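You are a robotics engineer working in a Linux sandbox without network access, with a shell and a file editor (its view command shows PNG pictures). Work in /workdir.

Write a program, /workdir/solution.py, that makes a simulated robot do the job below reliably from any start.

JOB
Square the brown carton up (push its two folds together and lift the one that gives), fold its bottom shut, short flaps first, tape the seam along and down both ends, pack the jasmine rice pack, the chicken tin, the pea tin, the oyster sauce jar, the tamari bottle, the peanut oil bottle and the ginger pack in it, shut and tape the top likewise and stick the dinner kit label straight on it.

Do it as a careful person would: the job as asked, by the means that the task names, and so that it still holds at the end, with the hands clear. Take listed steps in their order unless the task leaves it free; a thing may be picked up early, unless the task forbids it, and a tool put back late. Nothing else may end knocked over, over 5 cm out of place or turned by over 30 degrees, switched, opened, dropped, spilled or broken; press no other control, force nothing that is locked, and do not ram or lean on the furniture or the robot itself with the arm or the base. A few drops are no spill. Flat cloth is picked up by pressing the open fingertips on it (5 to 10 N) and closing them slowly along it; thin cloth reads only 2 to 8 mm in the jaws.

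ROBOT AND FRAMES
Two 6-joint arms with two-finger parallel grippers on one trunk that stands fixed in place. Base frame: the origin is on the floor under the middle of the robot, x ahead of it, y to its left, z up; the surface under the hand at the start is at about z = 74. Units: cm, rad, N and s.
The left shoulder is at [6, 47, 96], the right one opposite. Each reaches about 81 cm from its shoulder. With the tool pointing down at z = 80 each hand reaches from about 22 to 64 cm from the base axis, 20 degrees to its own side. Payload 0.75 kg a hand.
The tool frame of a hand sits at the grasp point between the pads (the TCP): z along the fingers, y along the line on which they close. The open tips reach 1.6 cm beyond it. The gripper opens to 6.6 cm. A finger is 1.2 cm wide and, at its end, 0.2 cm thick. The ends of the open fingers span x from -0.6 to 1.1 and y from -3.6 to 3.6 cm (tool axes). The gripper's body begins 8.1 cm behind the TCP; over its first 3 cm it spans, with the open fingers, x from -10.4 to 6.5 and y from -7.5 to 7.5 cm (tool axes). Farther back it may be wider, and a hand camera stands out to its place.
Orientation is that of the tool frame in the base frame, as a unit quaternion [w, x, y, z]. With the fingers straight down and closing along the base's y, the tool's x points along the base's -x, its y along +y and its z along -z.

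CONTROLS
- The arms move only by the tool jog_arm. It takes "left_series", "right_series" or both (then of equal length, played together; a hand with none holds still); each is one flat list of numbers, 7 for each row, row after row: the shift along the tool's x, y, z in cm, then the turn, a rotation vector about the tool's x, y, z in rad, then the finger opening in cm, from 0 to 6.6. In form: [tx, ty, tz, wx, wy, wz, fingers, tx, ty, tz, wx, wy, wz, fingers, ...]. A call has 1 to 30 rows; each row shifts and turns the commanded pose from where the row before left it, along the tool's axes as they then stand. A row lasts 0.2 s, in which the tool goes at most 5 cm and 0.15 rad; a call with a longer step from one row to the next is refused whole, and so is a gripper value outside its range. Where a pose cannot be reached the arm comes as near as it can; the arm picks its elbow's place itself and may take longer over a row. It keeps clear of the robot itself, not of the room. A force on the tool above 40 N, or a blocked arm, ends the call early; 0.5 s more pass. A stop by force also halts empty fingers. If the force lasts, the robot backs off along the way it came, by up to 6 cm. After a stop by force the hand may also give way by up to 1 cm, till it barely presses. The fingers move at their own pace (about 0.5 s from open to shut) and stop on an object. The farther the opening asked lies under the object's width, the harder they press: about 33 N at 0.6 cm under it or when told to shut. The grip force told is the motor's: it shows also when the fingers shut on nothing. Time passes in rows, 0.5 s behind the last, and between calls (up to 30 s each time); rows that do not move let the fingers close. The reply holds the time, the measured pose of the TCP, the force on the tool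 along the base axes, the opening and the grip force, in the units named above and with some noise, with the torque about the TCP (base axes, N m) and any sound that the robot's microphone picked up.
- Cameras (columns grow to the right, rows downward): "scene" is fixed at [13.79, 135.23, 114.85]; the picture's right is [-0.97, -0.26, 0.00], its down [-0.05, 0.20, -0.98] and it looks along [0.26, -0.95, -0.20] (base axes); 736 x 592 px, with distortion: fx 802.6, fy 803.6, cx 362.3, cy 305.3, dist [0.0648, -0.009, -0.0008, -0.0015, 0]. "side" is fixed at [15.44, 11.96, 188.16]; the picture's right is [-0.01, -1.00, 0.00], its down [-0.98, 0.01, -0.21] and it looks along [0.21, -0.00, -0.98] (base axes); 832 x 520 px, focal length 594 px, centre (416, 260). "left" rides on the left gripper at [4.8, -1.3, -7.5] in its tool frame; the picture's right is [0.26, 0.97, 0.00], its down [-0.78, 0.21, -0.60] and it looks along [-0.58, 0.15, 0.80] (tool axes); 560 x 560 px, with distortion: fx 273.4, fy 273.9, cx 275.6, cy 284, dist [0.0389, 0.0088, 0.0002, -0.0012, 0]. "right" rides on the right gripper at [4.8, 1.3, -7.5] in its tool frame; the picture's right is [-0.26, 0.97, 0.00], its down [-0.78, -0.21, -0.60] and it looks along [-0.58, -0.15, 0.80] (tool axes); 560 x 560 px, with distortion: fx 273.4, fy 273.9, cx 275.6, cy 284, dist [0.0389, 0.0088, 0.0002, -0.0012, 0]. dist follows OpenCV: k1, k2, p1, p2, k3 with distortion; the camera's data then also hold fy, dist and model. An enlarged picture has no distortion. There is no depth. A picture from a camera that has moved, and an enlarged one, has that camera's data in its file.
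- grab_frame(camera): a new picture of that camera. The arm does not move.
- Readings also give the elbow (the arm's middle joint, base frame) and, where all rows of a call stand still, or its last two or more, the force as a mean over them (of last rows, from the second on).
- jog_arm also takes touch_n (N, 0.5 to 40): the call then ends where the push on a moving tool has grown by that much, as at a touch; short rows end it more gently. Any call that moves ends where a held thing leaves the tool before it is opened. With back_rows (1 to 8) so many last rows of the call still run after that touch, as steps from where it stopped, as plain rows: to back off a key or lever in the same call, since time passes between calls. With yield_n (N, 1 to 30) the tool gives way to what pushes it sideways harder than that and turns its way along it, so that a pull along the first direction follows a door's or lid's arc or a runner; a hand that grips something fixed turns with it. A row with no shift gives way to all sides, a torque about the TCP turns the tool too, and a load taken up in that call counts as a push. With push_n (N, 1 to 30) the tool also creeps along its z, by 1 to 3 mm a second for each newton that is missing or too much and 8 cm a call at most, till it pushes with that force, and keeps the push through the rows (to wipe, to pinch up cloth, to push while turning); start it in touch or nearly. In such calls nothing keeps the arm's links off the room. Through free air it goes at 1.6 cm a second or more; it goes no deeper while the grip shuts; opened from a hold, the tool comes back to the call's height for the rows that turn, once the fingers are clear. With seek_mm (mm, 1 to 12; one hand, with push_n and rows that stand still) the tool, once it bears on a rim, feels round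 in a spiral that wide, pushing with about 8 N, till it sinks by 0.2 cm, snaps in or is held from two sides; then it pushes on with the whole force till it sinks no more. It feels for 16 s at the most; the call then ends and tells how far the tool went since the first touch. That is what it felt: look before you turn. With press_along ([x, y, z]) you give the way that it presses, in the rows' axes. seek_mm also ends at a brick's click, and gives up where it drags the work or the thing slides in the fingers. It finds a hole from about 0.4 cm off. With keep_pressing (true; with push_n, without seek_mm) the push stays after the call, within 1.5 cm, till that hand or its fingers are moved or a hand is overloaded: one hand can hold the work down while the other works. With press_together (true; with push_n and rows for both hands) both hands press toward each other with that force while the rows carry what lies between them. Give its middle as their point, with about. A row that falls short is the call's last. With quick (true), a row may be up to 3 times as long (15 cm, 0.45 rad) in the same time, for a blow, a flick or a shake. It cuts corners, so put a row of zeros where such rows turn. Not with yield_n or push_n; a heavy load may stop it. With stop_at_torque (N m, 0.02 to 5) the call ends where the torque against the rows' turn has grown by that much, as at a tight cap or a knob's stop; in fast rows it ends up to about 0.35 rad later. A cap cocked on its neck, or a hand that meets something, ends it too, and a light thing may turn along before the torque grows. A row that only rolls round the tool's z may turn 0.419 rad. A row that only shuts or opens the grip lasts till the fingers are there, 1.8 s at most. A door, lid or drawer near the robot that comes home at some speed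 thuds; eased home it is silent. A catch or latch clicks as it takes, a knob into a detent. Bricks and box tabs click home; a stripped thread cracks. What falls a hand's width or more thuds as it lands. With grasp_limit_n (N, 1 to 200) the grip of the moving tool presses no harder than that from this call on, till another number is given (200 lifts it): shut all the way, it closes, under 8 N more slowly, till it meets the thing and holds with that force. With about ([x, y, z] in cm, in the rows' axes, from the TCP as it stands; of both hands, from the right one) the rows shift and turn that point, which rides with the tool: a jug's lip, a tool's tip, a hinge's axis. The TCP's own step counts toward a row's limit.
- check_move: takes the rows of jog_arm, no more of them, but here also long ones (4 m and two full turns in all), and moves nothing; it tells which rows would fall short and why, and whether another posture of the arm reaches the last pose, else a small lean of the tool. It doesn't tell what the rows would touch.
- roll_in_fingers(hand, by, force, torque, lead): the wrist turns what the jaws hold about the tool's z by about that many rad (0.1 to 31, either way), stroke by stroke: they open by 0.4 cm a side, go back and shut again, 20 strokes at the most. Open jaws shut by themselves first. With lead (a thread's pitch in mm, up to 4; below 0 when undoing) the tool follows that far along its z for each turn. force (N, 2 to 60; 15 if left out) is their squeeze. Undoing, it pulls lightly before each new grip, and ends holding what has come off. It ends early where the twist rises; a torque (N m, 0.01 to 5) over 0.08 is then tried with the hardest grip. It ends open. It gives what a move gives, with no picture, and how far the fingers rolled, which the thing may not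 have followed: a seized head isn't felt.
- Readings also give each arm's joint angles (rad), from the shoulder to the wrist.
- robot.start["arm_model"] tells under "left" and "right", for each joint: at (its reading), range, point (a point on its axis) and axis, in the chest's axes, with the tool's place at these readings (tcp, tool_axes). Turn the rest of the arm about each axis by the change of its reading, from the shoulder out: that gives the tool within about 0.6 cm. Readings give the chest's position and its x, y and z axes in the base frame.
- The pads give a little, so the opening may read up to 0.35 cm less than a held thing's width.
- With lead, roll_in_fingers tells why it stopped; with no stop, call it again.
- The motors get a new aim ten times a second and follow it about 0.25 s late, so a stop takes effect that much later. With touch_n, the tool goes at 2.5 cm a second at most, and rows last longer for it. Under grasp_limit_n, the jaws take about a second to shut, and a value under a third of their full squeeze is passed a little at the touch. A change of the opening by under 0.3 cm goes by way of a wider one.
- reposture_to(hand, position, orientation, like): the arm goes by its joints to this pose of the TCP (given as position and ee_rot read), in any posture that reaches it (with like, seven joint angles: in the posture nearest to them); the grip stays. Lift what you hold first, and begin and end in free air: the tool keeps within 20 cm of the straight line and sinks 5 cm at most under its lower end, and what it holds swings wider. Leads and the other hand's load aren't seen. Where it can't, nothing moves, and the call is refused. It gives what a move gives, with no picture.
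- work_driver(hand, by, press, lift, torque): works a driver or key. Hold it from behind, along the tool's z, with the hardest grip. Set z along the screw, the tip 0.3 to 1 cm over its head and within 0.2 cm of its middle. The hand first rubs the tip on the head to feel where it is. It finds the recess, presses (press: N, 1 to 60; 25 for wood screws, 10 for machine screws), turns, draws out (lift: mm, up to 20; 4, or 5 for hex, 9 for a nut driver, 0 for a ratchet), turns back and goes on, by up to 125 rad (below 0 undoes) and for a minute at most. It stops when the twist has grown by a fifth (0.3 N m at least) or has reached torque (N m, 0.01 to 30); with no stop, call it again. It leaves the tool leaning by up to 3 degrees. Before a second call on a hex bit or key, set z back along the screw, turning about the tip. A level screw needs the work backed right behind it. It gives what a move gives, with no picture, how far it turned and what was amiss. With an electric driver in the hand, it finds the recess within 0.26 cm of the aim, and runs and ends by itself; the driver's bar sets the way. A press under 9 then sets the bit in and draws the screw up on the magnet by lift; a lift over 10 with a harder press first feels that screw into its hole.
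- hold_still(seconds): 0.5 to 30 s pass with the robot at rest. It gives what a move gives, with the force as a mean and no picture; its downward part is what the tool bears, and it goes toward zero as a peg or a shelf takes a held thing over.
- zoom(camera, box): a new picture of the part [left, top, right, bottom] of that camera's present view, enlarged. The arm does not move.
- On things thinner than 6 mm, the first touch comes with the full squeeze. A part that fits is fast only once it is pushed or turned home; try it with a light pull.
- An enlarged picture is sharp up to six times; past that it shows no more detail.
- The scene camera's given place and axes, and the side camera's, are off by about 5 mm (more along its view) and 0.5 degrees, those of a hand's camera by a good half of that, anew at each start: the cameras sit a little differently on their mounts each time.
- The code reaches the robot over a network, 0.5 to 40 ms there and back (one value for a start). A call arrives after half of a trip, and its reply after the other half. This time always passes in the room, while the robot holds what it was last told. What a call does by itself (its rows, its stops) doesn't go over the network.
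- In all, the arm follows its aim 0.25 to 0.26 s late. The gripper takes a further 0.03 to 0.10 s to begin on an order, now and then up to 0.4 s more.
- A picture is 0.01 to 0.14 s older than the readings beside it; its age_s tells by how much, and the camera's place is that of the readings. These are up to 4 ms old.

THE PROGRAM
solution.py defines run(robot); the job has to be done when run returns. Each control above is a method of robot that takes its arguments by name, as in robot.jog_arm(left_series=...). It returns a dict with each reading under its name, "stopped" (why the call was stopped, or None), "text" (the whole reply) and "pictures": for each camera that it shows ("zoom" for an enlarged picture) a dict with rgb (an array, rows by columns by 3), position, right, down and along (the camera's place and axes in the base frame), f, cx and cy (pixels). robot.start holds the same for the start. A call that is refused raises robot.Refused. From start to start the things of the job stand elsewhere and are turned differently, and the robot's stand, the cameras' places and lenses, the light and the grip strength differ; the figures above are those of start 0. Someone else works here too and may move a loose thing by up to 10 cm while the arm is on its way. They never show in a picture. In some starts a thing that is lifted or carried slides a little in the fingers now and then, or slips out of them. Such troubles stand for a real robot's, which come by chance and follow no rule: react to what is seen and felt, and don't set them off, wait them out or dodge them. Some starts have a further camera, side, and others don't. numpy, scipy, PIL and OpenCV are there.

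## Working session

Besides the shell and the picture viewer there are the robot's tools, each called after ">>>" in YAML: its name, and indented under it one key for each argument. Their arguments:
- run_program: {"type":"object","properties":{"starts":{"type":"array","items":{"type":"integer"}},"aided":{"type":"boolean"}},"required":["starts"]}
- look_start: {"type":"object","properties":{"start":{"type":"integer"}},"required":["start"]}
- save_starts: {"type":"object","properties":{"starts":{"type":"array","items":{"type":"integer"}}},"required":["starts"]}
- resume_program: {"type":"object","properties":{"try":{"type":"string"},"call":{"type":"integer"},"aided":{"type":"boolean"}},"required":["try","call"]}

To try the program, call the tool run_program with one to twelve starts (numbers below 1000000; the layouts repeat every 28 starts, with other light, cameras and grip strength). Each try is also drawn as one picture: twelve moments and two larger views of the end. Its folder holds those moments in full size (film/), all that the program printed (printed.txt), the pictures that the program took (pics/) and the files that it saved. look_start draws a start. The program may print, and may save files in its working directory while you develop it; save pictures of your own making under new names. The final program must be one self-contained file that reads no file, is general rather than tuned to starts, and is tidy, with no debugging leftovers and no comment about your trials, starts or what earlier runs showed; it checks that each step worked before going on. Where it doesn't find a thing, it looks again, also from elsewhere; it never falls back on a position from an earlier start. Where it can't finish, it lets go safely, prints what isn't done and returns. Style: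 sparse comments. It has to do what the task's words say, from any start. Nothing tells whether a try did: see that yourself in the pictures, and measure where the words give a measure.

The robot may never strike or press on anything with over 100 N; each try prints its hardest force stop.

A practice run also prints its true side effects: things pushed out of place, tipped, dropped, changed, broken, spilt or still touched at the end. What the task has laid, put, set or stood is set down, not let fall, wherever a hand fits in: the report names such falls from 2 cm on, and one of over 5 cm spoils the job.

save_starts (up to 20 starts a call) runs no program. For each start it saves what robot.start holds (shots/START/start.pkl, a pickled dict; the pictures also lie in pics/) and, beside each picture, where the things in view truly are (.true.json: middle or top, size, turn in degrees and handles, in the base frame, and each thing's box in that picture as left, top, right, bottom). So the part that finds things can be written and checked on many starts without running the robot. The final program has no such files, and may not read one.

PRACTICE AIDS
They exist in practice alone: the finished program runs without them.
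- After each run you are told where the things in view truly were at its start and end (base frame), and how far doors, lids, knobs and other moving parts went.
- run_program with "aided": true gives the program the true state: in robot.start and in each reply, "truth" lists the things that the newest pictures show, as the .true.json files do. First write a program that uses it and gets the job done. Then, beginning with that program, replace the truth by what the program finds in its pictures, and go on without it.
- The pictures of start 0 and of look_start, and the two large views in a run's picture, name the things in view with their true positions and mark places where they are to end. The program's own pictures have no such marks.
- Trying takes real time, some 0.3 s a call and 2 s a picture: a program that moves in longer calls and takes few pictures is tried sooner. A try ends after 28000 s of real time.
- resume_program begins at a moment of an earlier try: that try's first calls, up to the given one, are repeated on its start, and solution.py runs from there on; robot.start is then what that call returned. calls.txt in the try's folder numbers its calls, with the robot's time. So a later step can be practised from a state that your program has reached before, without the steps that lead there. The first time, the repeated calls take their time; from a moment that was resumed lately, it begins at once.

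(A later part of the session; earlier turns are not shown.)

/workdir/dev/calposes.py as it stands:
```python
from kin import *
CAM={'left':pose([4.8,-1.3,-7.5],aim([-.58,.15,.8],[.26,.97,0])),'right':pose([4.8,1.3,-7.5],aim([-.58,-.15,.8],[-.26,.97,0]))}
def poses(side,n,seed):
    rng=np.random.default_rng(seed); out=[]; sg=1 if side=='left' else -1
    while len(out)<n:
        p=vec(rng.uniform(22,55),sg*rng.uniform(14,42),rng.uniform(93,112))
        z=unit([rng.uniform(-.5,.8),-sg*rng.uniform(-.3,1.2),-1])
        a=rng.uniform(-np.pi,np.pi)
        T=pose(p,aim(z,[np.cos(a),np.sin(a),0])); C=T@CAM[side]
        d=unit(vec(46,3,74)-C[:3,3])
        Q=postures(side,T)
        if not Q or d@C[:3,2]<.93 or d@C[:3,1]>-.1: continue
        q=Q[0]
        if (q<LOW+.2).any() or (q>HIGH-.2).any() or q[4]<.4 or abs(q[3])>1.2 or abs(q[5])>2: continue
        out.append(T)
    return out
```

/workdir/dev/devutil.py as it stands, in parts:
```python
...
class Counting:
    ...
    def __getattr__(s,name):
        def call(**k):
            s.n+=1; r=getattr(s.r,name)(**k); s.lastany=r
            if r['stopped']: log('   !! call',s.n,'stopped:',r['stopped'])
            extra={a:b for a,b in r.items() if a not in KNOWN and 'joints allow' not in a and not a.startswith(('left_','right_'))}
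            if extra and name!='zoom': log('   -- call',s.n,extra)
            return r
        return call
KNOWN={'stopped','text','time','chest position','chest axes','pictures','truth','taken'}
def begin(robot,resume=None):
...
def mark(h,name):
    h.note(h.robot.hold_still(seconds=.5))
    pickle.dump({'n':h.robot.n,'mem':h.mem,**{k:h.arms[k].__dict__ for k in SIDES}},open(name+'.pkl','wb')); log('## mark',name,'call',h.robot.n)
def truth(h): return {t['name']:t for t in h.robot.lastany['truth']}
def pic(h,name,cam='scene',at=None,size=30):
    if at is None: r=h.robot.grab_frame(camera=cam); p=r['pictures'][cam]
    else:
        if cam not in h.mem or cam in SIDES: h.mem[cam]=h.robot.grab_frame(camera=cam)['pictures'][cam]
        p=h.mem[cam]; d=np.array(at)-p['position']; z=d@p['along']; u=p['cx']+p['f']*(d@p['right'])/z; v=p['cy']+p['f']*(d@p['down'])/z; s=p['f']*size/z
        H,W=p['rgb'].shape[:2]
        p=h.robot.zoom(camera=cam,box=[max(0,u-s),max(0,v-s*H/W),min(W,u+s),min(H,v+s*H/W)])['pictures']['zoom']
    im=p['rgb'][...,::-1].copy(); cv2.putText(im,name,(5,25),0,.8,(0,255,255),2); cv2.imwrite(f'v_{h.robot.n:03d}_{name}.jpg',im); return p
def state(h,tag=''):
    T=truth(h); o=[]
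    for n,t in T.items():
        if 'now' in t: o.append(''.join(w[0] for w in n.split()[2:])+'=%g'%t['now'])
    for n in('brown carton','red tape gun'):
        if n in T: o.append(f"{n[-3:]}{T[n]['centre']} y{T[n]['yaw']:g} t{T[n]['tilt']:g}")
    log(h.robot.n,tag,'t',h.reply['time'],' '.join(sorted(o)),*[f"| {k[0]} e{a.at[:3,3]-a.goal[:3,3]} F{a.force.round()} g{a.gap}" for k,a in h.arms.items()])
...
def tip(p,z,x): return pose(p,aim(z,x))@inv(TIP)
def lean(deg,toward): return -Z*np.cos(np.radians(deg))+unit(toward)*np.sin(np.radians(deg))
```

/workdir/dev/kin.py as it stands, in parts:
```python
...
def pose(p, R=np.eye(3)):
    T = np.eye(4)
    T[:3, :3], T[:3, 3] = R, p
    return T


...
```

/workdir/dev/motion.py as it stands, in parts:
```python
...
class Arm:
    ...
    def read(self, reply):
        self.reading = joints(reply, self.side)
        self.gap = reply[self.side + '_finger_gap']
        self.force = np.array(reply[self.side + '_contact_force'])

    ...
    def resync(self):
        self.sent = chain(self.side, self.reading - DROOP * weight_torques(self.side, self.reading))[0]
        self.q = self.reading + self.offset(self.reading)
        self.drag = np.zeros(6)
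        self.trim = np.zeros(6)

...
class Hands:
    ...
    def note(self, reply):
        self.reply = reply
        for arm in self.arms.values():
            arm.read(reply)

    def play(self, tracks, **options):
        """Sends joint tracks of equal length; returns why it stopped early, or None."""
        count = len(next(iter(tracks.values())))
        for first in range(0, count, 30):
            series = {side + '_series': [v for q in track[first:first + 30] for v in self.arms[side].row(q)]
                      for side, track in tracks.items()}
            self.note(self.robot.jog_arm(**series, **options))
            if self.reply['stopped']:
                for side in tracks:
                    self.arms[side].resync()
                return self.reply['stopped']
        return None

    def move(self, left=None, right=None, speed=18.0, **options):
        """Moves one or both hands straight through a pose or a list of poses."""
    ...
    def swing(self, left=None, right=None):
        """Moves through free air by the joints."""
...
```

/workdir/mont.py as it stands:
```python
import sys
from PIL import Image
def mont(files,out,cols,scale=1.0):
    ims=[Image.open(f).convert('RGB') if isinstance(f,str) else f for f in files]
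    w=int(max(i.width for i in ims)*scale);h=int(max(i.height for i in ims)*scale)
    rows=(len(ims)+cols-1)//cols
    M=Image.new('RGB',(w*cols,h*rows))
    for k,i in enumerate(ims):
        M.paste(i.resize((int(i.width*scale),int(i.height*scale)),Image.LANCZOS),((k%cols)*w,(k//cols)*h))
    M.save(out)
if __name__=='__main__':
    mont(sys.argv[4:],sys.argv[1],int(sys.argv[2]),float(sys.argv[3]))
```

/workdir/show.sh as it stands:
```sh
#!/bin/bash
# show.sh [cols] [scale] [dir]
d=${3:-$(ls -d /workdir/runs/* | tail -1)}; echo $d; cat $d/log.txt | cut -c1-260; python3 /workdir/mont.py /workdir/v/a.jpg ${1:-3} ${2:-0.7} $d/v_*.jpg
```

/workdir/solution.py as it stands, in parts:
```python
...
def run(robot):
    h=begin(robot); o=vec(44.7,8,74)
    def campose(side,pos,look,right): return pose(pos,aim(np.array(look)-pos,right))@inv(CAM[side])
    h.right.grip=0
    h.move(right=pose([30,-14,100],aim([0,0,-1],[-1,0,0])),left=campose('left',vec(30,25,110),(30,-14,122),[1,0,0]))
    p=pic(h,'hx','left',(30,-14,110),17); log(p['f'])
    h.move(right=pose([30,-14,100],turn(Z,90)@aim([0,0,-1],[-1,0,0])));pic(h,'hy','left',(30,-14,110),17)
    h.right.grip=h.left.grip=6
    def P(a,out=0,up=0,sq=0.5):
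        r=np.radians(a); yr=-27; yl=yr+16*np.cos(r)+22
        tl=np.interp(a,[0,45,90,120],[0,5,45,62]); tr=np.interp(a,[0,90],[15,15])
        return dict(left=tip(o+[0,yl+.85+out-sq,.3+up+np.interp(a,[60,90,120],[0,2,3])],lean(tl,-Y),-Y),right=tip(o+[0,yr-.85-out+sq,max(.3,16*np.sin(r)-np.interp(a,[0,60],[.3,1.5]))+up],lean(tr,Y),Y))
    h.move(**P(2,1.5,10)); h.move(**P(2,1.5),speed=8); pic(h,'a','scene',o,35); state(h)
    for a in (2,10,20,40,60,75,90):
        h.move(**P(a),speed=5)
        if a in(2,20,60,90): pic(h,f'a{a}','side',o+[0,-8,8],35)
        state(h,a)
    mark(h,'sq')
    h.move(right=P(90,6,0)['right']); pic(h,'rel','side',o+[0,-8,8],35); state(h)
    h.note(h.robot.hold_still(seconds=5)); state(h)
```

View /workdir/v/a.jpg

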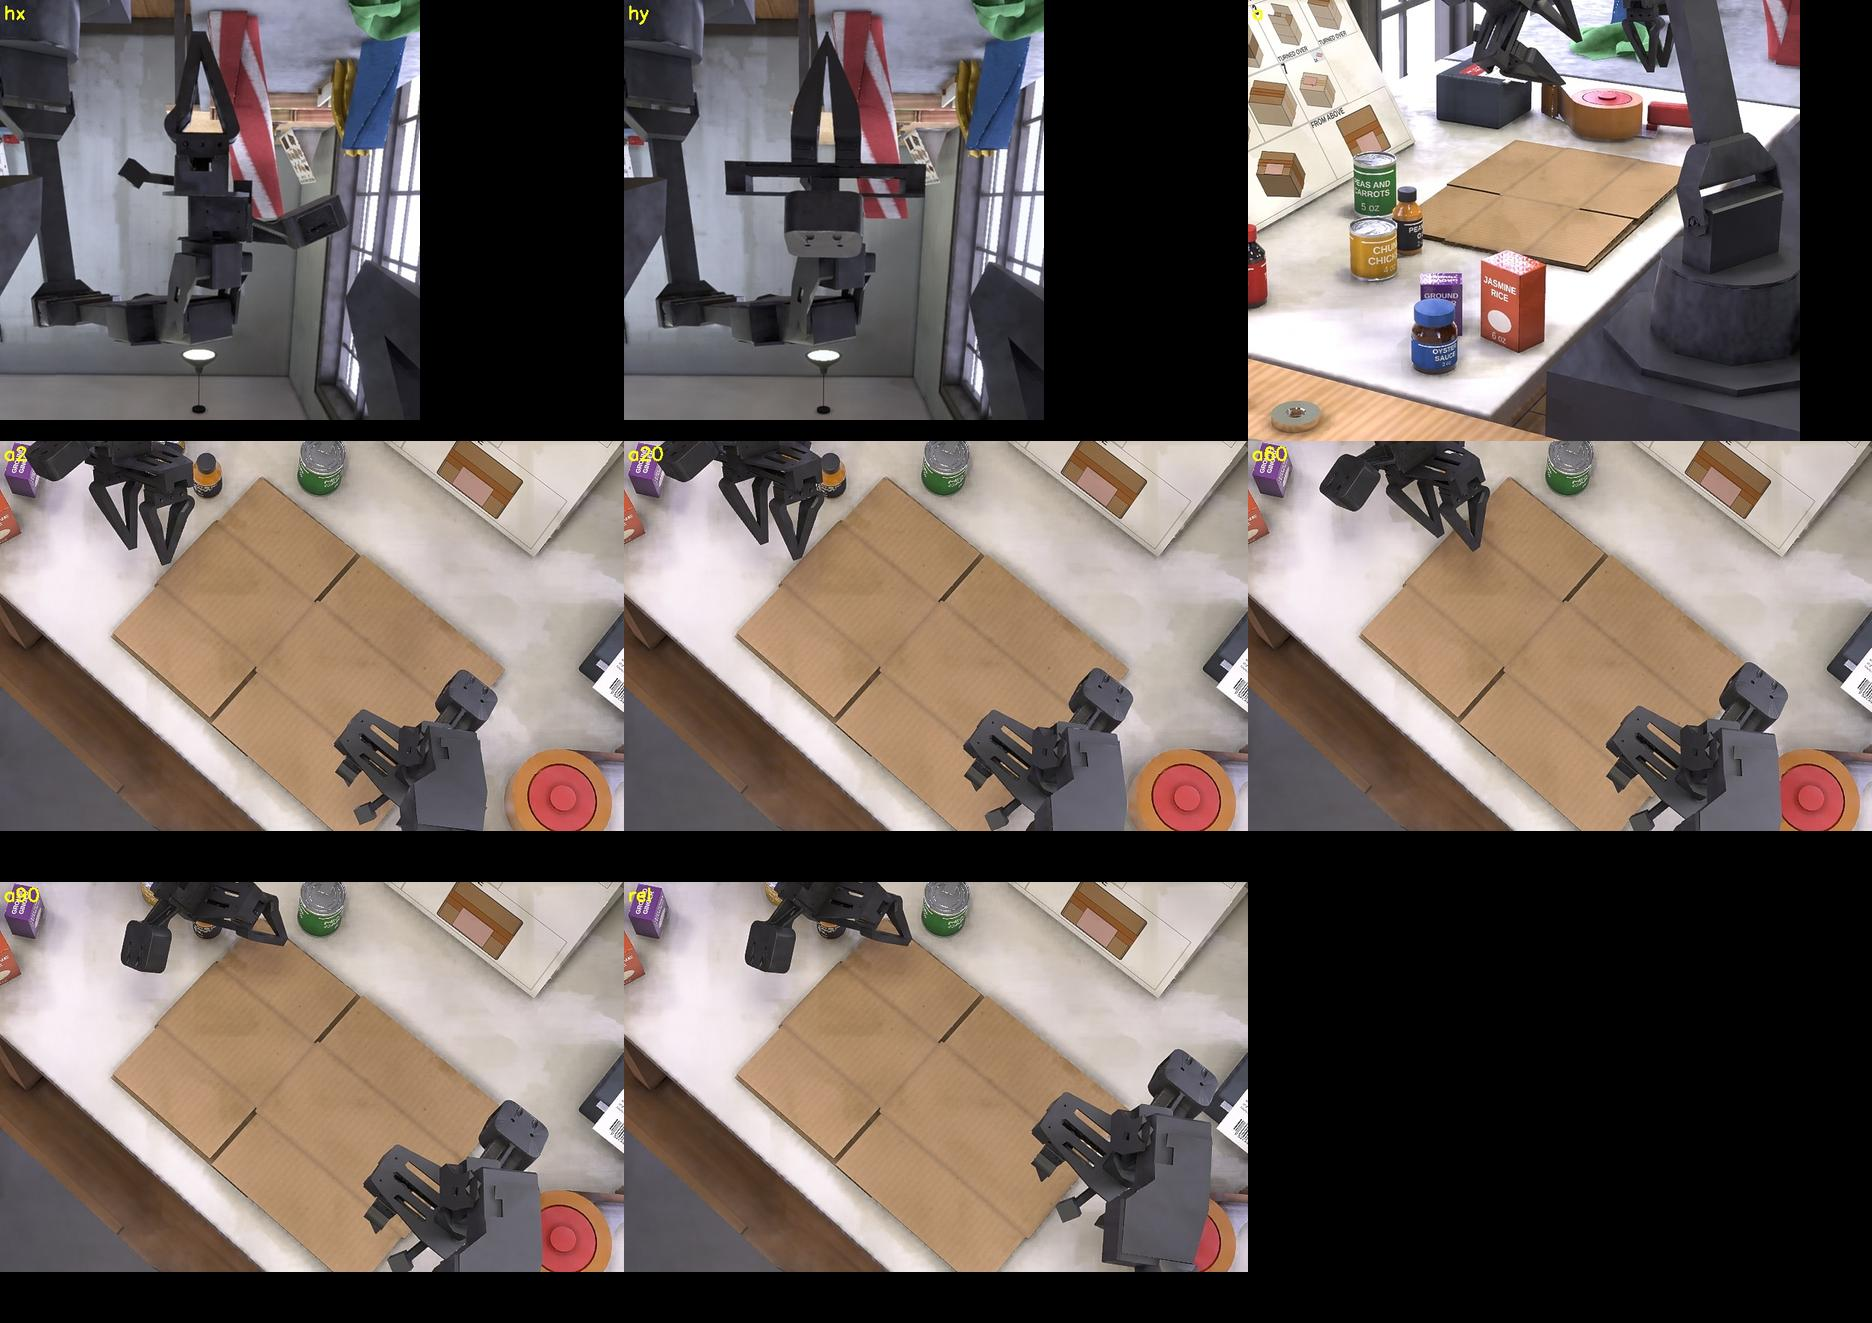

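```bash
cd /workdir; python3 - <<'E'
import cv2,glob,numpy as np
o=[]
for f in sorted(glob.glob('runs/007*/v_*h?.jpg')):
    im=cv2.imread(f)[20:480,120:480]; im=(255*(im/255.)**.6).astype('uint8'); im=cv2.resize(im,None,fx=1.7,fy=1.7,interpolation=cv2.INTER_CUBIC); o.append(im)
cv2.imwrite('v/a.jpg',np.hstack(o))
E
cd dev; python3 - <<'E'
import re
s=open('motion.py').read()
s=s.replace("""            if self.reply['stopped']:
                for side in tracks:
                    self.arms[side].resync()
                return self.reply['stopped']
""","""            why = self.reply['stopped'] or next((key for key in self.reply if 'out of reach' in key), None)
            if why:
                for side in tracks:
                    self.arms[side].resync()
                return why
""")
open('motion.py','w').write(s)
E
cd ..; python3 - <<'E'
s=open('solution.py').read()
a=s.index("    h.right.grip=0"); b=s.index("    h.right.grip=h.left.grip=6")
s=s[:a]+s[b:]
s=s.replace("h.move(**P(2,1.5,10))","h.swing(**P(2,1.5,14))")
open('solution.py','w').write(s)
E
```

```text
(no output)
```

View /workdir/v/a.jpg

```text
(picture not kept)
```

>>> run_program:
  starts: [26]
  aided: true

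```text
start 26: the program ran to its end; ended at 22 s after 20 calls; force stops 0; side effects: kit carton is still touched; kit carton left is still touched; picture: runs/008_start26/film.png
truly, at the start (base frame, cm): brown carton middle [44.7, 8.0, 74.2], turned -90.0 degrees; jasmine rice pack middle [31.3, 38.6, 78.4], turned 162.0 degrees; brown carton inside top [39.7, 8.0, 82.3], turned -90.0 degrees; chicken tin middle [53.1, 30.5, 77.0], turned 168.0 degrees; pea tin middle [63.1, 13.4, 77.7], turned 106.0 degrees; oyster sauce jar middle [35.6, 47.8, 77.3], turned -118.0 degrees; tamari bottle middle [61.1, 44.0, 78.5], turned 158.0 degrees; peanut oil bottle middle [52.9, 22.9, 78.0], turned 94.0 degrees; ginger pack middle [38.9, 40.2, 77.0], turned 29.0 degrees; dinner kit label middle [66.7, -31.0, 81.5], turned -90.0 degrees; brown carton back bottom flap middle [35.1, -8.0, 75.1], turned to 0.0 degrees (shut 90.0, open 0.0); brown carton front bottom flap middle [35.1, 8.0, 74.2], turned to 0.0 degrees (shut 90.0, open 0.0); brown carton left bottom flap middle [35.5, 11.0, 74.8], turned to 0.0 degrees (shut 90.0, open 0.0); brown carton back wall middle [44.7, -8.0, 75.1], turned to 178.0 degrees (shut 90.0, open 0.0); brown carton left wall middle [44.7, 11.0, 74.8], turned to 2.0 degrees (shut 90.0, open 0.0); brown carton back top flap middle [54.3, -8.0, 75.1], turned to 0.0 degrees (shut 90.0, open 0.0)
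truly, at the end (base frame, cm): brown carton middle [45.2, -8.0, 75.6], turned -89.0 degrees; jasmine rice pack middle [31.3, 38.6, 78.4], turned 162.0 degrees; brown carton inside top [40.3, -8.7, 83.8], turned -89.0 degrees; chicken tin middle [53.1, 30.5, 77.0], turned 168.0 degrees; pea tin middle [63.1, 13.4, 77.7], turned 106.0 degrees; oyster sauce jar middle [35.6, 47.8, 77.3], turned -118.0 degrees; tamari bottle middle [61.1, 44.0, 78.5], turned 158.0 degrees; peanut oil bottle middle [52.9, 22.9, 78.0], turned 94.0 degrees; ginger pack middle [38.9, 40.2, 77.0], turned 29.0 degrees; dinner kit label middle [66.7, -31.0, 81.5], turned -90.0 degrees; brown carton left wall middle [45.2, -5.0, 76.5], turned to 2.0 degrees (shut 90.0, open 0.0); brown carton left bottom flap middle [35.9, -5.2, 76.5], turned to 0.0 degrees (shut 90.0, open 0.0); brown carton left top flap middle [54.4, -4.9, 76.5], turned to 0.0 degrees (shut 90.0, open 0.0); brown carton back wall middle [45.5, -24.0, 75.4], turned to 178.0 degrees (shut 90.0, open 0.0); brown carton front bottom flap middle [35.6, -8.1, 75.6], turned to 0.0 degrees (shut 90.0, open 0.0); brown carton front top flap middle [54.9, -7.8, 75.6], turned to 0.0 degrees (shut 90.0, open 0.0)
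truly, parts that move: brown carton back bottom flap turns from 90 (shut) to 0 (open) degrees: 0 at the start, 0 to 0 on the way, 0 at the end; brown carton front bottom flap turns from 90 (shut) to 0 (open) degrees: 0 at the start, 0 to 0 on the way, 0 at the end; brown carton left bottom flap turns from 90 (shut) to 0 (open) degrees: 0 at the start, 0 to 0 on the way, 0 at the end; brown carton back wall turns from 90 (shut) to 0 (open) degrees: 178 at the start, 178 to 178 on the way, 178 at the end; brown carton left wall turns from 90 (shut) to 0 (open) degrees: 2 at the start, 2 to 2 on the way, 2 at the end; brown carton back top flap turns from 90 (shut) to 0 (open) degrees: 0 at the start, 0 to 0 on the way, 0 at the end; brown carton left top flap turns from 90 (shut) to 0 (open) degrees: 0 at the start, 0 to 0 on the way, 0 at the end; brown carton right bottom flap turns from 90 (shut) to 0 (open) degrees: -0 at the start, -0 to -0 on the way, -0 at the end
```

```bash
cd /workdir; ./show.sh 3 .6
```

```text
/workdir/runs/008_start26
4  t 5.8 bw=178 gun[46.1, -33.6, 76.9] y10 t0 lbf=0 ltf=0 lw=2 rbf=-0 ton[44.7, 8.0, 74.2] y-90 t0 | l e[-0.4 -0.1 -0.1] F[ 1. -0.  3.] g5.98 | r e[-0.  -0.3 -0.1] F[3. 2. 3.] g6.0
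7 2 t 6.8 bw=178 fbf=0 gun[46.1, -33.6, 76.9] y10 t0 lbf=0 ltf=0 lw=2 ton[44.7, 7.8, 74.2] y-90 t0 | l e[-0.3  0.1 -0. ] F[-8.  8.  3.] g5.98 | r e[ 0.1 -0.4 -0.1] F[-9. -7.  2.] g6.0
8 10 t 7.8 bbf=0 bw=178 gun[46.1, -33.6, 76.9] y10 t0 lbf=0 ltf=0 lw=2 ton[44.7, 7.4, 74.2] y-90 t0 | l e[-0.2 -0.  -0.1] F[-3.  2.  2.] g5.98 | r e[-0.2 -0.3 -0.5] F[-3. -1. -5.] g6.0
10 20 t 8.9 bbf=0 bw=178 gun[46.1, -33.6, 76.9] y10 t0 lbf=0 ltf=0 lw=2 ton[44.8, 6.6, 74.2] y-90 t0 | l e[-0.   0.  -0.1] F[-6.  5.  3.] g5.98 | r e[-0.1 -0.1 -0.6] F[-1. -2. -5.] g6.0
11 40 t 10.4 bw=178 fbf=0 gun[46.1, -33.6, 76.9] y10 t0 lbf=0 ltf=0 lw=2 ton[44.8, 3.9, 74.2] y-90 t0 | l e[-0.1 -0.  -0. ] F[-9.  7.  2.] g5.98 | r e[-0.1 -0.2 -0.6] F[-1. -1. -6.] g6.0
13 60 t 11.8 bw=178 fbf=0 ftf=0 lbf=0 ltf=0 lw=2 ton[44.9, 0.1, 74.2] y-90 t0 | l e[ 0.   0.3 -0.1] F[2. 1. 6.] g5.97 | r e[-0.2 -0.2 -0.7] F[-1. -2. -6.] g6.0
14 75 t 13.1 bw=178 fbf=0 ftf=0 lbf=0 ltf=0 lw=2 ton[45.3, -3.7, 74.8] y-90 t3 | l e[ 0.1  0.3 -0.1] F[3. 1. 3.] g5.97 | r e[-0.1 -0.1 -0.6] F[-0. -1. -6.] g6.0
16 90 t 14.4 bw=178 fbf=0 ftf=0 lbf=0 ltf=0 lw=2 ton[45.3, -7.8, 75.6] y-89 t4 | l e[ 0.2  0.2 -0.2] F[-8.  7.  4.] g5.97 | r e[-0.1 -0.  -0.5] F[-1. -1. -6.] g6.0
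## mark sq call 17
19  t 16.4 bw=178 fbf=0 ftf=0 lbf=0 ltf=0 lw=2 ton[45.2, -7.9, 75.6] y-89 t4 | l e[ 0.2  0.2 -0.1] F[-5.  6.  3.] g5.97 | r e[-0.   0.1 -0.4] F[10.  4. -1.] g6.0
20  t 21.9 bw=178 fbf=0 ftf=0 lbf=0 ltf=0 lw=2 ton[45.2, -8.0, 75.6] y-89 t4 | l e[ 0.2  0.  -0. ] F[-3.  4.  1.] g5.97 | r e[-0.  -0.1 -0.3] F[ 8.  3. -2.] g6.0
```

View /workdir/v/a.jpg

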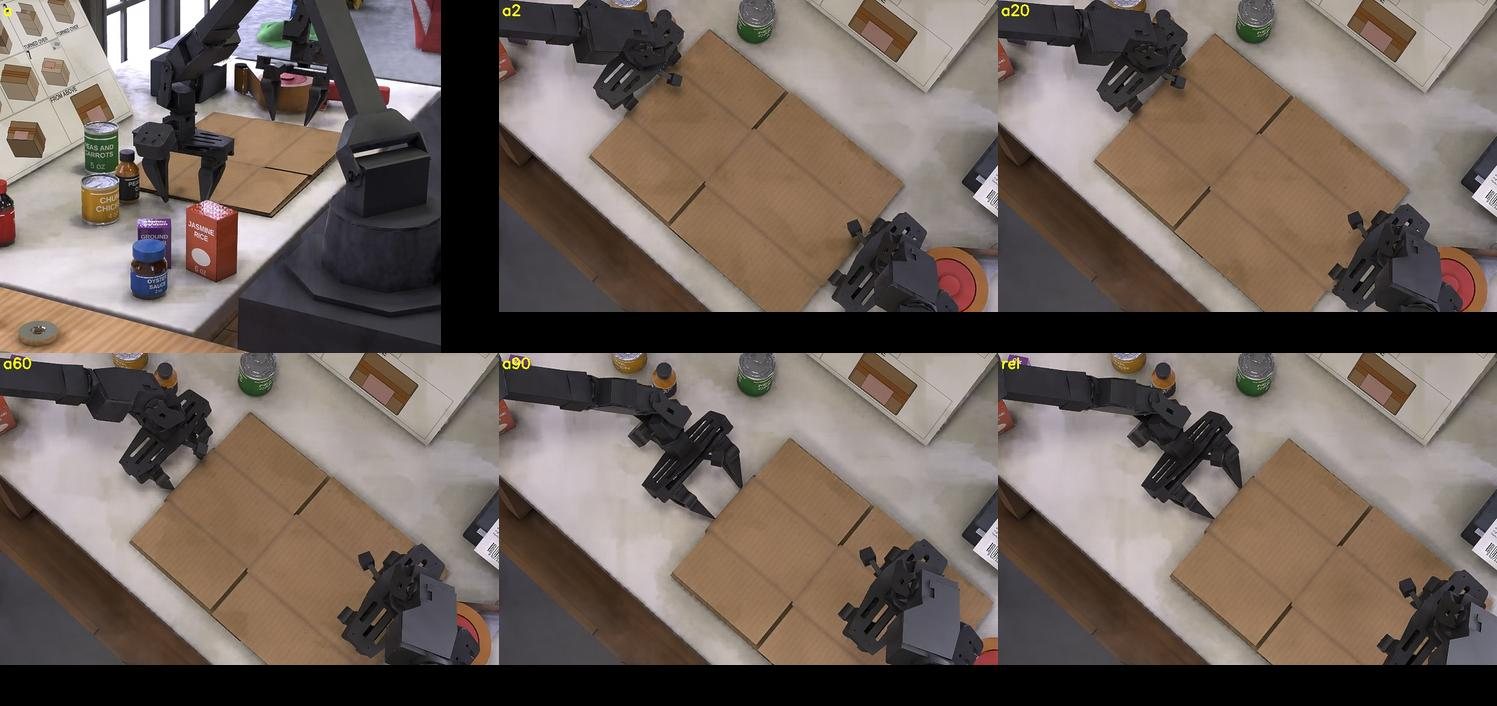

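```bash
cd /workdir
cat > solution.py <<'E'
import sys; sys.path.insert(0,'/workdir/dev')
from devutil import *
def run(robot):
    h=begin(robot); o=vec(44.7,8,74)
    h.right.grip=h.left.grip=6
    def P(a,out=0,up=0,sq=1.2):
        r=np.radians(a); yr=-27; yl=yr+16*np.cos(r)+22
        tl=np.interp(a,[0,45,90,120],[0,5,45,62]); tr=np.interp(a,[0,30,90],[20,30,15])
        return dict(left=tip(o+[0,yl+.6+out-sq,.3+up+np.interp(a,[60,90,120],[0,1,3])],lean(tl,-Y),-Y),right=tip(o+[0,yr-.6-out+sq,max(.3,16*np.sin(r)-np.interp(a,[0,60],[.3,1.]))+up],lean(tr,Y),Y))
    h.swing(**P(2,2.5,14)); h.move(**P(2,2.5),speed=8); state(h)
    for sq in (0,.4,.8,1.2):
        h.move(**P(2,sq=sq),speed=4); state(h,sq)
    for a in (5,10,20,40,60,75,90):
        h.move(**P(a),speed=5)
        if a in(20,60,90): pic(h,f'a{a}','side',o+[0,-8,8],35)
        state(h,a)
    mark(h,'sq')
    h.move(right=P(90,6,0)['right']); pic(h,'rel','side',o+[0,-8,8],35); state(h)
    h.note(h.robot.hold_still(seconds=5)); state(h)
E
```

```text
(no output)
```

>>> run_program:
  starts: [26]
  aided: true

```text
start 26: the program ran to its end; ended at 26 s after 21 calls; force stops 3, the hardest at 48 N; side effects: none; picture: runs/009_start26/film.png
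truly, at the start (base frame, cm): brown carton middle [44.7, 8.0, 74.2], turned -90.0 degrees; jasmine rice pack middle [31.3, 38.6, 78.4], turned 162.0 degrees; brown carton inside top [39.7, 8.0, 82.3], turned -90.0 degrees; chicken tin middle [53.1, 30.5, 77.0], turned 168.0 degrees; pea tin middle [63.1, 13.4, 77.7], turned 106.0 degrees; oyster sauce jar middle [35.6, 47.8, 77.3], turned -118.0 degrees; tamari bottle middle [61.1, 44.0, 78.5], turned 158.0 degrees; peanut oil bottle middle [52.9, 22.9, 78.0], turned 94.0 degrees; ginger pack middle [38.9, 40.2, 77.0], turned 29.0 degrees; dinner kit label middle [66.7, -31.0, 81.5], turned -90.0 degrees; brown carton back bottom flap middle [35.1, -8.0, 75.1], turned to 0.0 degrees (shut 90.0, open 0.0); brown carton front bottom flap middle [35.1, 8.0, 74.2], turned to 0.0 degrees (shut 90.0, open 0.0); brown carton left bottom flap middle [35.5, 11.0, 74.8], turned to 0.0 degrees (shut 90.0, open 0.0); brown carton back wall middle [44.7, -8.0, 75.1], turned to 178.0 degrees (shut 90.0, open 0.0); brown carton left wall middle [44.7, 11.0, 74.8], turned to 2.0 degrees (shut 90.0, open 0.0); brown carton back top flap middle [54.3, -8.0, 75.1], turned to 0.0 degrees (shut 90.0, open 0.0)
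truly, at the end (base frame, cm): brown carton middle [47.0, 1.8, 74.2], turned -92.0 degrees; jasmine rice pack middle [31.3, 38.6, 78.4], turned 162.0 degrees; brown carton inside top [42.0, 2.0, 82.3], turned -92.0 degrees; chicken tin middle [53.1, 30.5, 77.0], turned 168.0 degrees; pea tin middle [63.8, 13.3, 77.7], turned 111.0 degrees; oyster sauce jar middle [35.6, 47.8, 77.3], turned -118.0 degrees; tamari bottle middle [61.1, 44.0, 78.5], turned 158.0 degrees; peanut oil bottle middle [52.9, 22.9, 78.0], turned 94.0 degrees; ginger pack middle [38.9, 40.2, 77.0], turned 29.0 degrees; dinner kit label middle [66.7, -31.0, 81.5], turned -90.0 degrees; brown carton left wall middle [47.1, 4.8, 74.8], turned to 2.0 degrees (shut 90.0, open 0.0); brown carton left bottom flap middle [37.9, 5.2, 74.8], turned to 0.2 degrees (shut 90.0, open 0.0); brown carton left top flap middle [56.3, 4.4, 74.8], turned to 0.2 degrees (shut 90.0, open 0.0); brown carton front bottom flap middle [37.3, 2.2, 74.2], turned to 0.1 degrees (shut 90.0, open 0.0); red tape gun middle [46.1, -33.6, 76.9], turned 10.0 degrees; brown carton front top flap middle [56.6, 1.4, 74.2], turned to 0.1 degrees (shut 90.0, open 0.0)
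truly, parts that move: brown carton back bottom flap turns from 90 (shut) to 0 (open) degrees: 0 at the start, 0 to 0 on the way, 0 at the end; brown carton front bottom flap turns from 90 (shut) to 0 (open) degrees: 0 at the start, 0 to 0.1 on the way, 0.1 at the end; brown carton left bottom flap turns from 90 (shut) to 0 (open) degrees: 0 at the start, 0 to 0.2 on the way, 0.2 at the end; brown carton back wall turns from 90 (shut) to 0 (open) degrees: 178 at the start, 177.9 to 178 on the way, 177.9 at the end; brown carton left wall turns from 90 (shut) to 0 (open) degrees: 2 at the start, 2 to 2 on the way, 2 at the end; brown carton back top flap turns from 90 (shut) to 0 (open) degrees: 0 at the start, 0 to 0 on the way, 0 at the end; brown carton left top flap turns from 90 (shut) to 0 (open) degrees: 0 at the start, 0 to 0.2 on the way, 0.2 at the end; brown carton right wall turns from 90 (shut) to 0 (open) degrees: 2 at the start, 2 to 2.1 on the way, 2.1 at the end
```

```bash
cd /workdir; ./show.sh 4 .5
```

```text
/workdir/runs/009_start26
2  t 6.0 bw=178 fbf=0 gun[46.1, -33.6, 76.9] y10 t0 lbf=0 ltf=0 lw=2 ton[44.7, 8.0, 74.2] y-90 t0 | l e[-0.4 -0.1 -0.1] F[ 2. -1.  3.] g5.98 | r e[ 0.1 -0.4  0. ] F[2. 1. 3.] g6.0
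3 0 t 6.9 bw=178 fbf=0 gun[46.1, -33.6, 76.9] y10 t0 lbf=0 ltf=0 lw=2 ton[44.7, 7.9, 74.2] y-90 t0 | l e[-0.2 -0.  -0. ] F[-8.  6.  2.] g5.98 | r e[-0.1 -0.3 -0.1] F[-8. -4.  3.] g6.0
4 0.4 t 7.7 bw=178 fbf=0 gun[46.1, -33.6, 76.9] y10 t0 lbf=0 ltf=0 lw=2 ton[44.7, 7.8, 74.2] y-90 t0 | l e[-0.3  0.3 -0. ] F[-8.  9.  3.] g5.99 | r e[-0.  -0.5 -0.2] F[-8. -7.  3.] g6.0
5 0.8 t 8.5 bw=178 fbf=0 gun[46.1, -33.6, 76.9] y10 t0 lbf=0 ltf=0 lw=2 ton[44.9, 7.8, 74.2] y-90 t0 | l e[-0.1  0.6 -0. ] F[-10.  12.   4.] g5.99 | r e[ 0.2 -0.9 -0.3] F[ -9. -12.   2.] g6.0
6 1.2 t 9.2 bw=178 fbf=0 gun[46.1, -33.6, 76.9] y10 t0 lbf=0 ltf=0 lw=2 ton[44.9, 7.8, 74.2] y-90 t0 | l e[-0.  1. -0.] F[-11.  17.   6.] g6.0 | r e[ 0.3 -1.3 -0.3] F[-10. -14.   4.] g6.0
7 5 t 9.9 bw=178 fbf=0 gun[46.1, -33.6, 76.9] y10 t0 lbf=0 ltf=0 lw=2 ton[44.9, 7.8, 74.3] y-90 t1 | l e[-0.   1.1 -0. ] F[-11.  16.   6.] g6.0 | r e[ 0.3 -1.3 -0.9] F[ 9. -3. -7.] g6.01
8 10 t 10.8 bw=178 fbf=0 gun[46.1, -33.6, 76.9] y10 t0 lbf=0 ltf=0 lw=2 ton[45.0, 7.6, 74.7] y-91 t3 | l e[ 0.1  1.1 -0.1] F[-11.  15.   8.] g6.0 | r e[ 0.  -1.4 -1. ] F[ 9. -3. -6.] g6.01
11 20 t 11.9 bw=178 gun[46.1, -33.6, 76.9] y10 t0 lbf=0 ltf=0 lw=2 rw=2 ton[45.2, 7.2, 75.4] y-91 t6 | l e[ 0.5  1.4 -0.1] F[-8. 18. 10.] g6.0 | r e[ 0.2 -1.5 -1. ] F[10. -6. -5.] g6.01
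12 40 t 13.5 bw=178 lbf=0 ltf=0 lw=2 rbf=-0 rw=2 ton[45.9, 6.0, 76.9] y-91 t14 | l e[ 1.3  2.8 -0.1] F[-9. 26. 11.] g6.05 | r e[ 0.7 -1.9 -0.4] F[ -1. -16.  -2.] g6.0
   !! call 13 stopped: stopped in row 4 (left hand): the force on the tool passed its limit at 48 N (the readings are from after the stop); the commanded pose is now the measured one
   -- call 13 {'stops so far': '1, the hardest at 48 N', 'stopped in row 4 (left hand)': 'the force on the tool passed its limit at 48 N (the readings are from after the stop); the commanded pose is now the measured one'}
14 60 t 14.9 bw=178 lbf=0 ltf=0 lw=2 rbf=-0 rw=2 ton[46.3, 4.8, 77.7] y-91 t19 | l e[0. 0. 0.] F[-5.  2.  3.] g5.98 | r e[0. 0. 0.] F[3. 0. 3.] g6.0
   !! call 15 stopped: stopped in row 7 (left hand): the force on the tool passed its limit at 40 N (the readings are from after the stop); the commanded pose is now the measured one
   -- call 15 {'stops so far': '2, the hardest at 48 N', 'stopped in row 7 (left hand)': 'the force on the tool passed its limit at 40 N (the readings are from after the stop); the commanded pose is now the measured one'}
15 75 t 16.7 bw=178 lbf=0 ltf=0 lw=2 rbf=-0 rw=2 ton[46.7, 3.5, 77.9] y-91 t19 | l e[0. 0. 0.] F[ 4. -2.  3.] g6.02 | r e[0. 0. 0.] F[ 6. -1.  3.] g6.0
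   !! call 16 stopped: stopped in row 6 (left hand): the force on the tool passed its limit at 40 N (the readings are from after the stop); the commanded pose is now the measured one
   -- call 16 {'stops so far': '3, the hardest at 48 N', 'stopped in row 6 (left hand)': 'the force on the tool passed its limit at 40 N (the readings are from after the stop); the commanded pose is now the measured one'}
17 90 t 18.3 bw=177.9 lbf=0 ltf=0 lw=2 rbf=-0 rw=2.1 ton[47.3, 2.6, 78.1] y-91 t20 | l e[0. 0. 0.] F[0. 0. 2.] g6.0 | r e[0. 0. 0.] F[7. 1. 1.] g6.0
   -- call 18 {'stops so far': '3, the hardest at 48 N'}
## mark sq call 18
   -- call 19 {'stops so far': '3, the hardest at 48 N'}
20  t 20.1 fbf=0.1 ftf=0.1 gun[46.1, -33.6, 76.9] y10 t0 lbf=0.2 ltf=0.2 lw=2 ton[47.0, 1.8, 74.2] y-92 t0 | l e[ 0.  0. -0.] F[2. 1. 2.] g5.97 | r e[-0.2  0.1 -0.6] F[10.  5. -2.] g6.0
   -- call 21 {'stops so far': '3, the hardest at 48 N'}
21  t 25.6 fbf=0.1 ftf=0.1 gun[46.1, -33.6, 76.9] y10 t0 lbf=0.2 ltf=0.2 lw=2 ton[47.0, 1.8, 74.2] y-92 t0 | l e[ 0.   0.1 -0. ] F[ 0. -0. -0.] g6.0 | r e[-0.6 -0.1 -0.6] F[ 7.  3. -2.] g6.0
```

View /workdir/v/a.jpg

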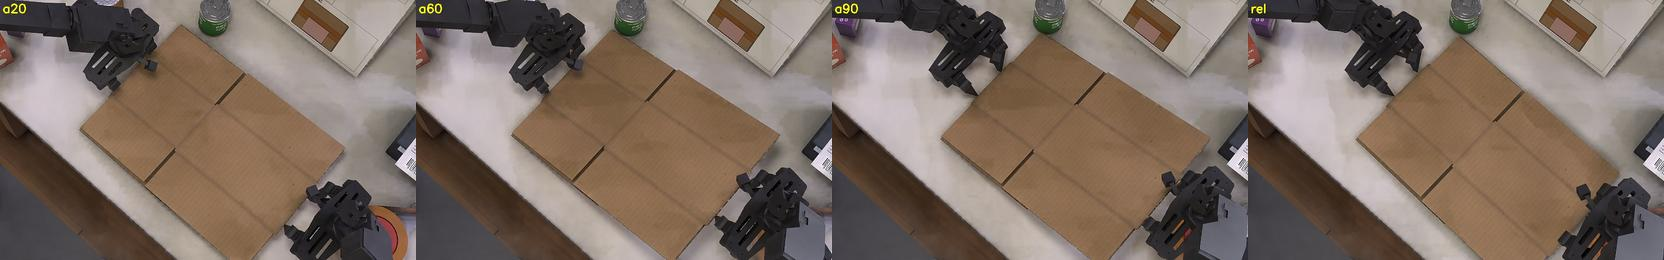

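```bash
cd /workdir; sed -i "s/'truth','taken'}/'truth','taken','stops so far'}/; s/and 'joints allow' not in a/and 'joints allow' not in a and 'stopped' not in a/" dev/devutil.py; cat >> dev/devutil.py <<'E'
CAM={'left':pose([4.8,-1.3,-7.5],aim([-.577,.153,.802],[.257,.966,0])),'right':pose([4.8,1.3,-7.5],aim([-.577,-.153,.802],[-.257,.966,0]))}
def campose(side,pos,look,right): return pose(pos,aim(np.array(look)-pos,right))@inv(CAM[side])
E
cat > solution.py <<'E'
import sys; sys.path.insert(0,'/workdir/dev')
from devutil import *
def run(robot):
    h=begin(robot); o=vec(44.7,8,74)
    h.right.grip=h.left.grip=6
    L=campose('left',o+[-21,13,4],o+[-9,13,1],Y); R=campose('right',o+[-21,-29,4],o+[-9,-29,1],Y)
    L=pose(o+[-17,14,4],aim(lean(55,X),-X)); R=pose(o+[-17,-30,4],aim(lean(55,X),-X))
    U=pose([0,0,12]); h.swing(U@L,U@R); h.move(L,R)
    pic(h,'lf','left',o+[-6,11,0],3);pic(h,'rf','right',o+[-6,-27,1],3)
    pic(h,'lf','left',o+[-9,5,0],9);pic(h,'rf','right',o+[-9,-22,1],9)
    h.move(U@L,U@R)
    def P(tl,tr,sq,up=0,ur=0):
        return dict(left=tip(o+[0,11+.6-sq,.25+up],lean(tl,-Y),-Y),right=tip(o+[0,-27-.6+sq,.3+up+ur],lean(tr,Y),Y))
    h.swing(**P(15,15,-1,14))
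    for tl,tr in ((15,15),(25,3),(25,25),(3,3)):
        h.move(**P(tl,tr,-1),speed=8)
        for sq in (1.2,2.2,2.8):
            if h.move(**P(tl,tr,sq,ur=.6*(sq>2)),speed=3): break
            state(h,(tl,tr,sq))
            if truth(h)['brown carton left wall']['now']>4: mark(h,'sq'); pic(h,'o','side',o,35); return
E
```

```text
(no output)
```

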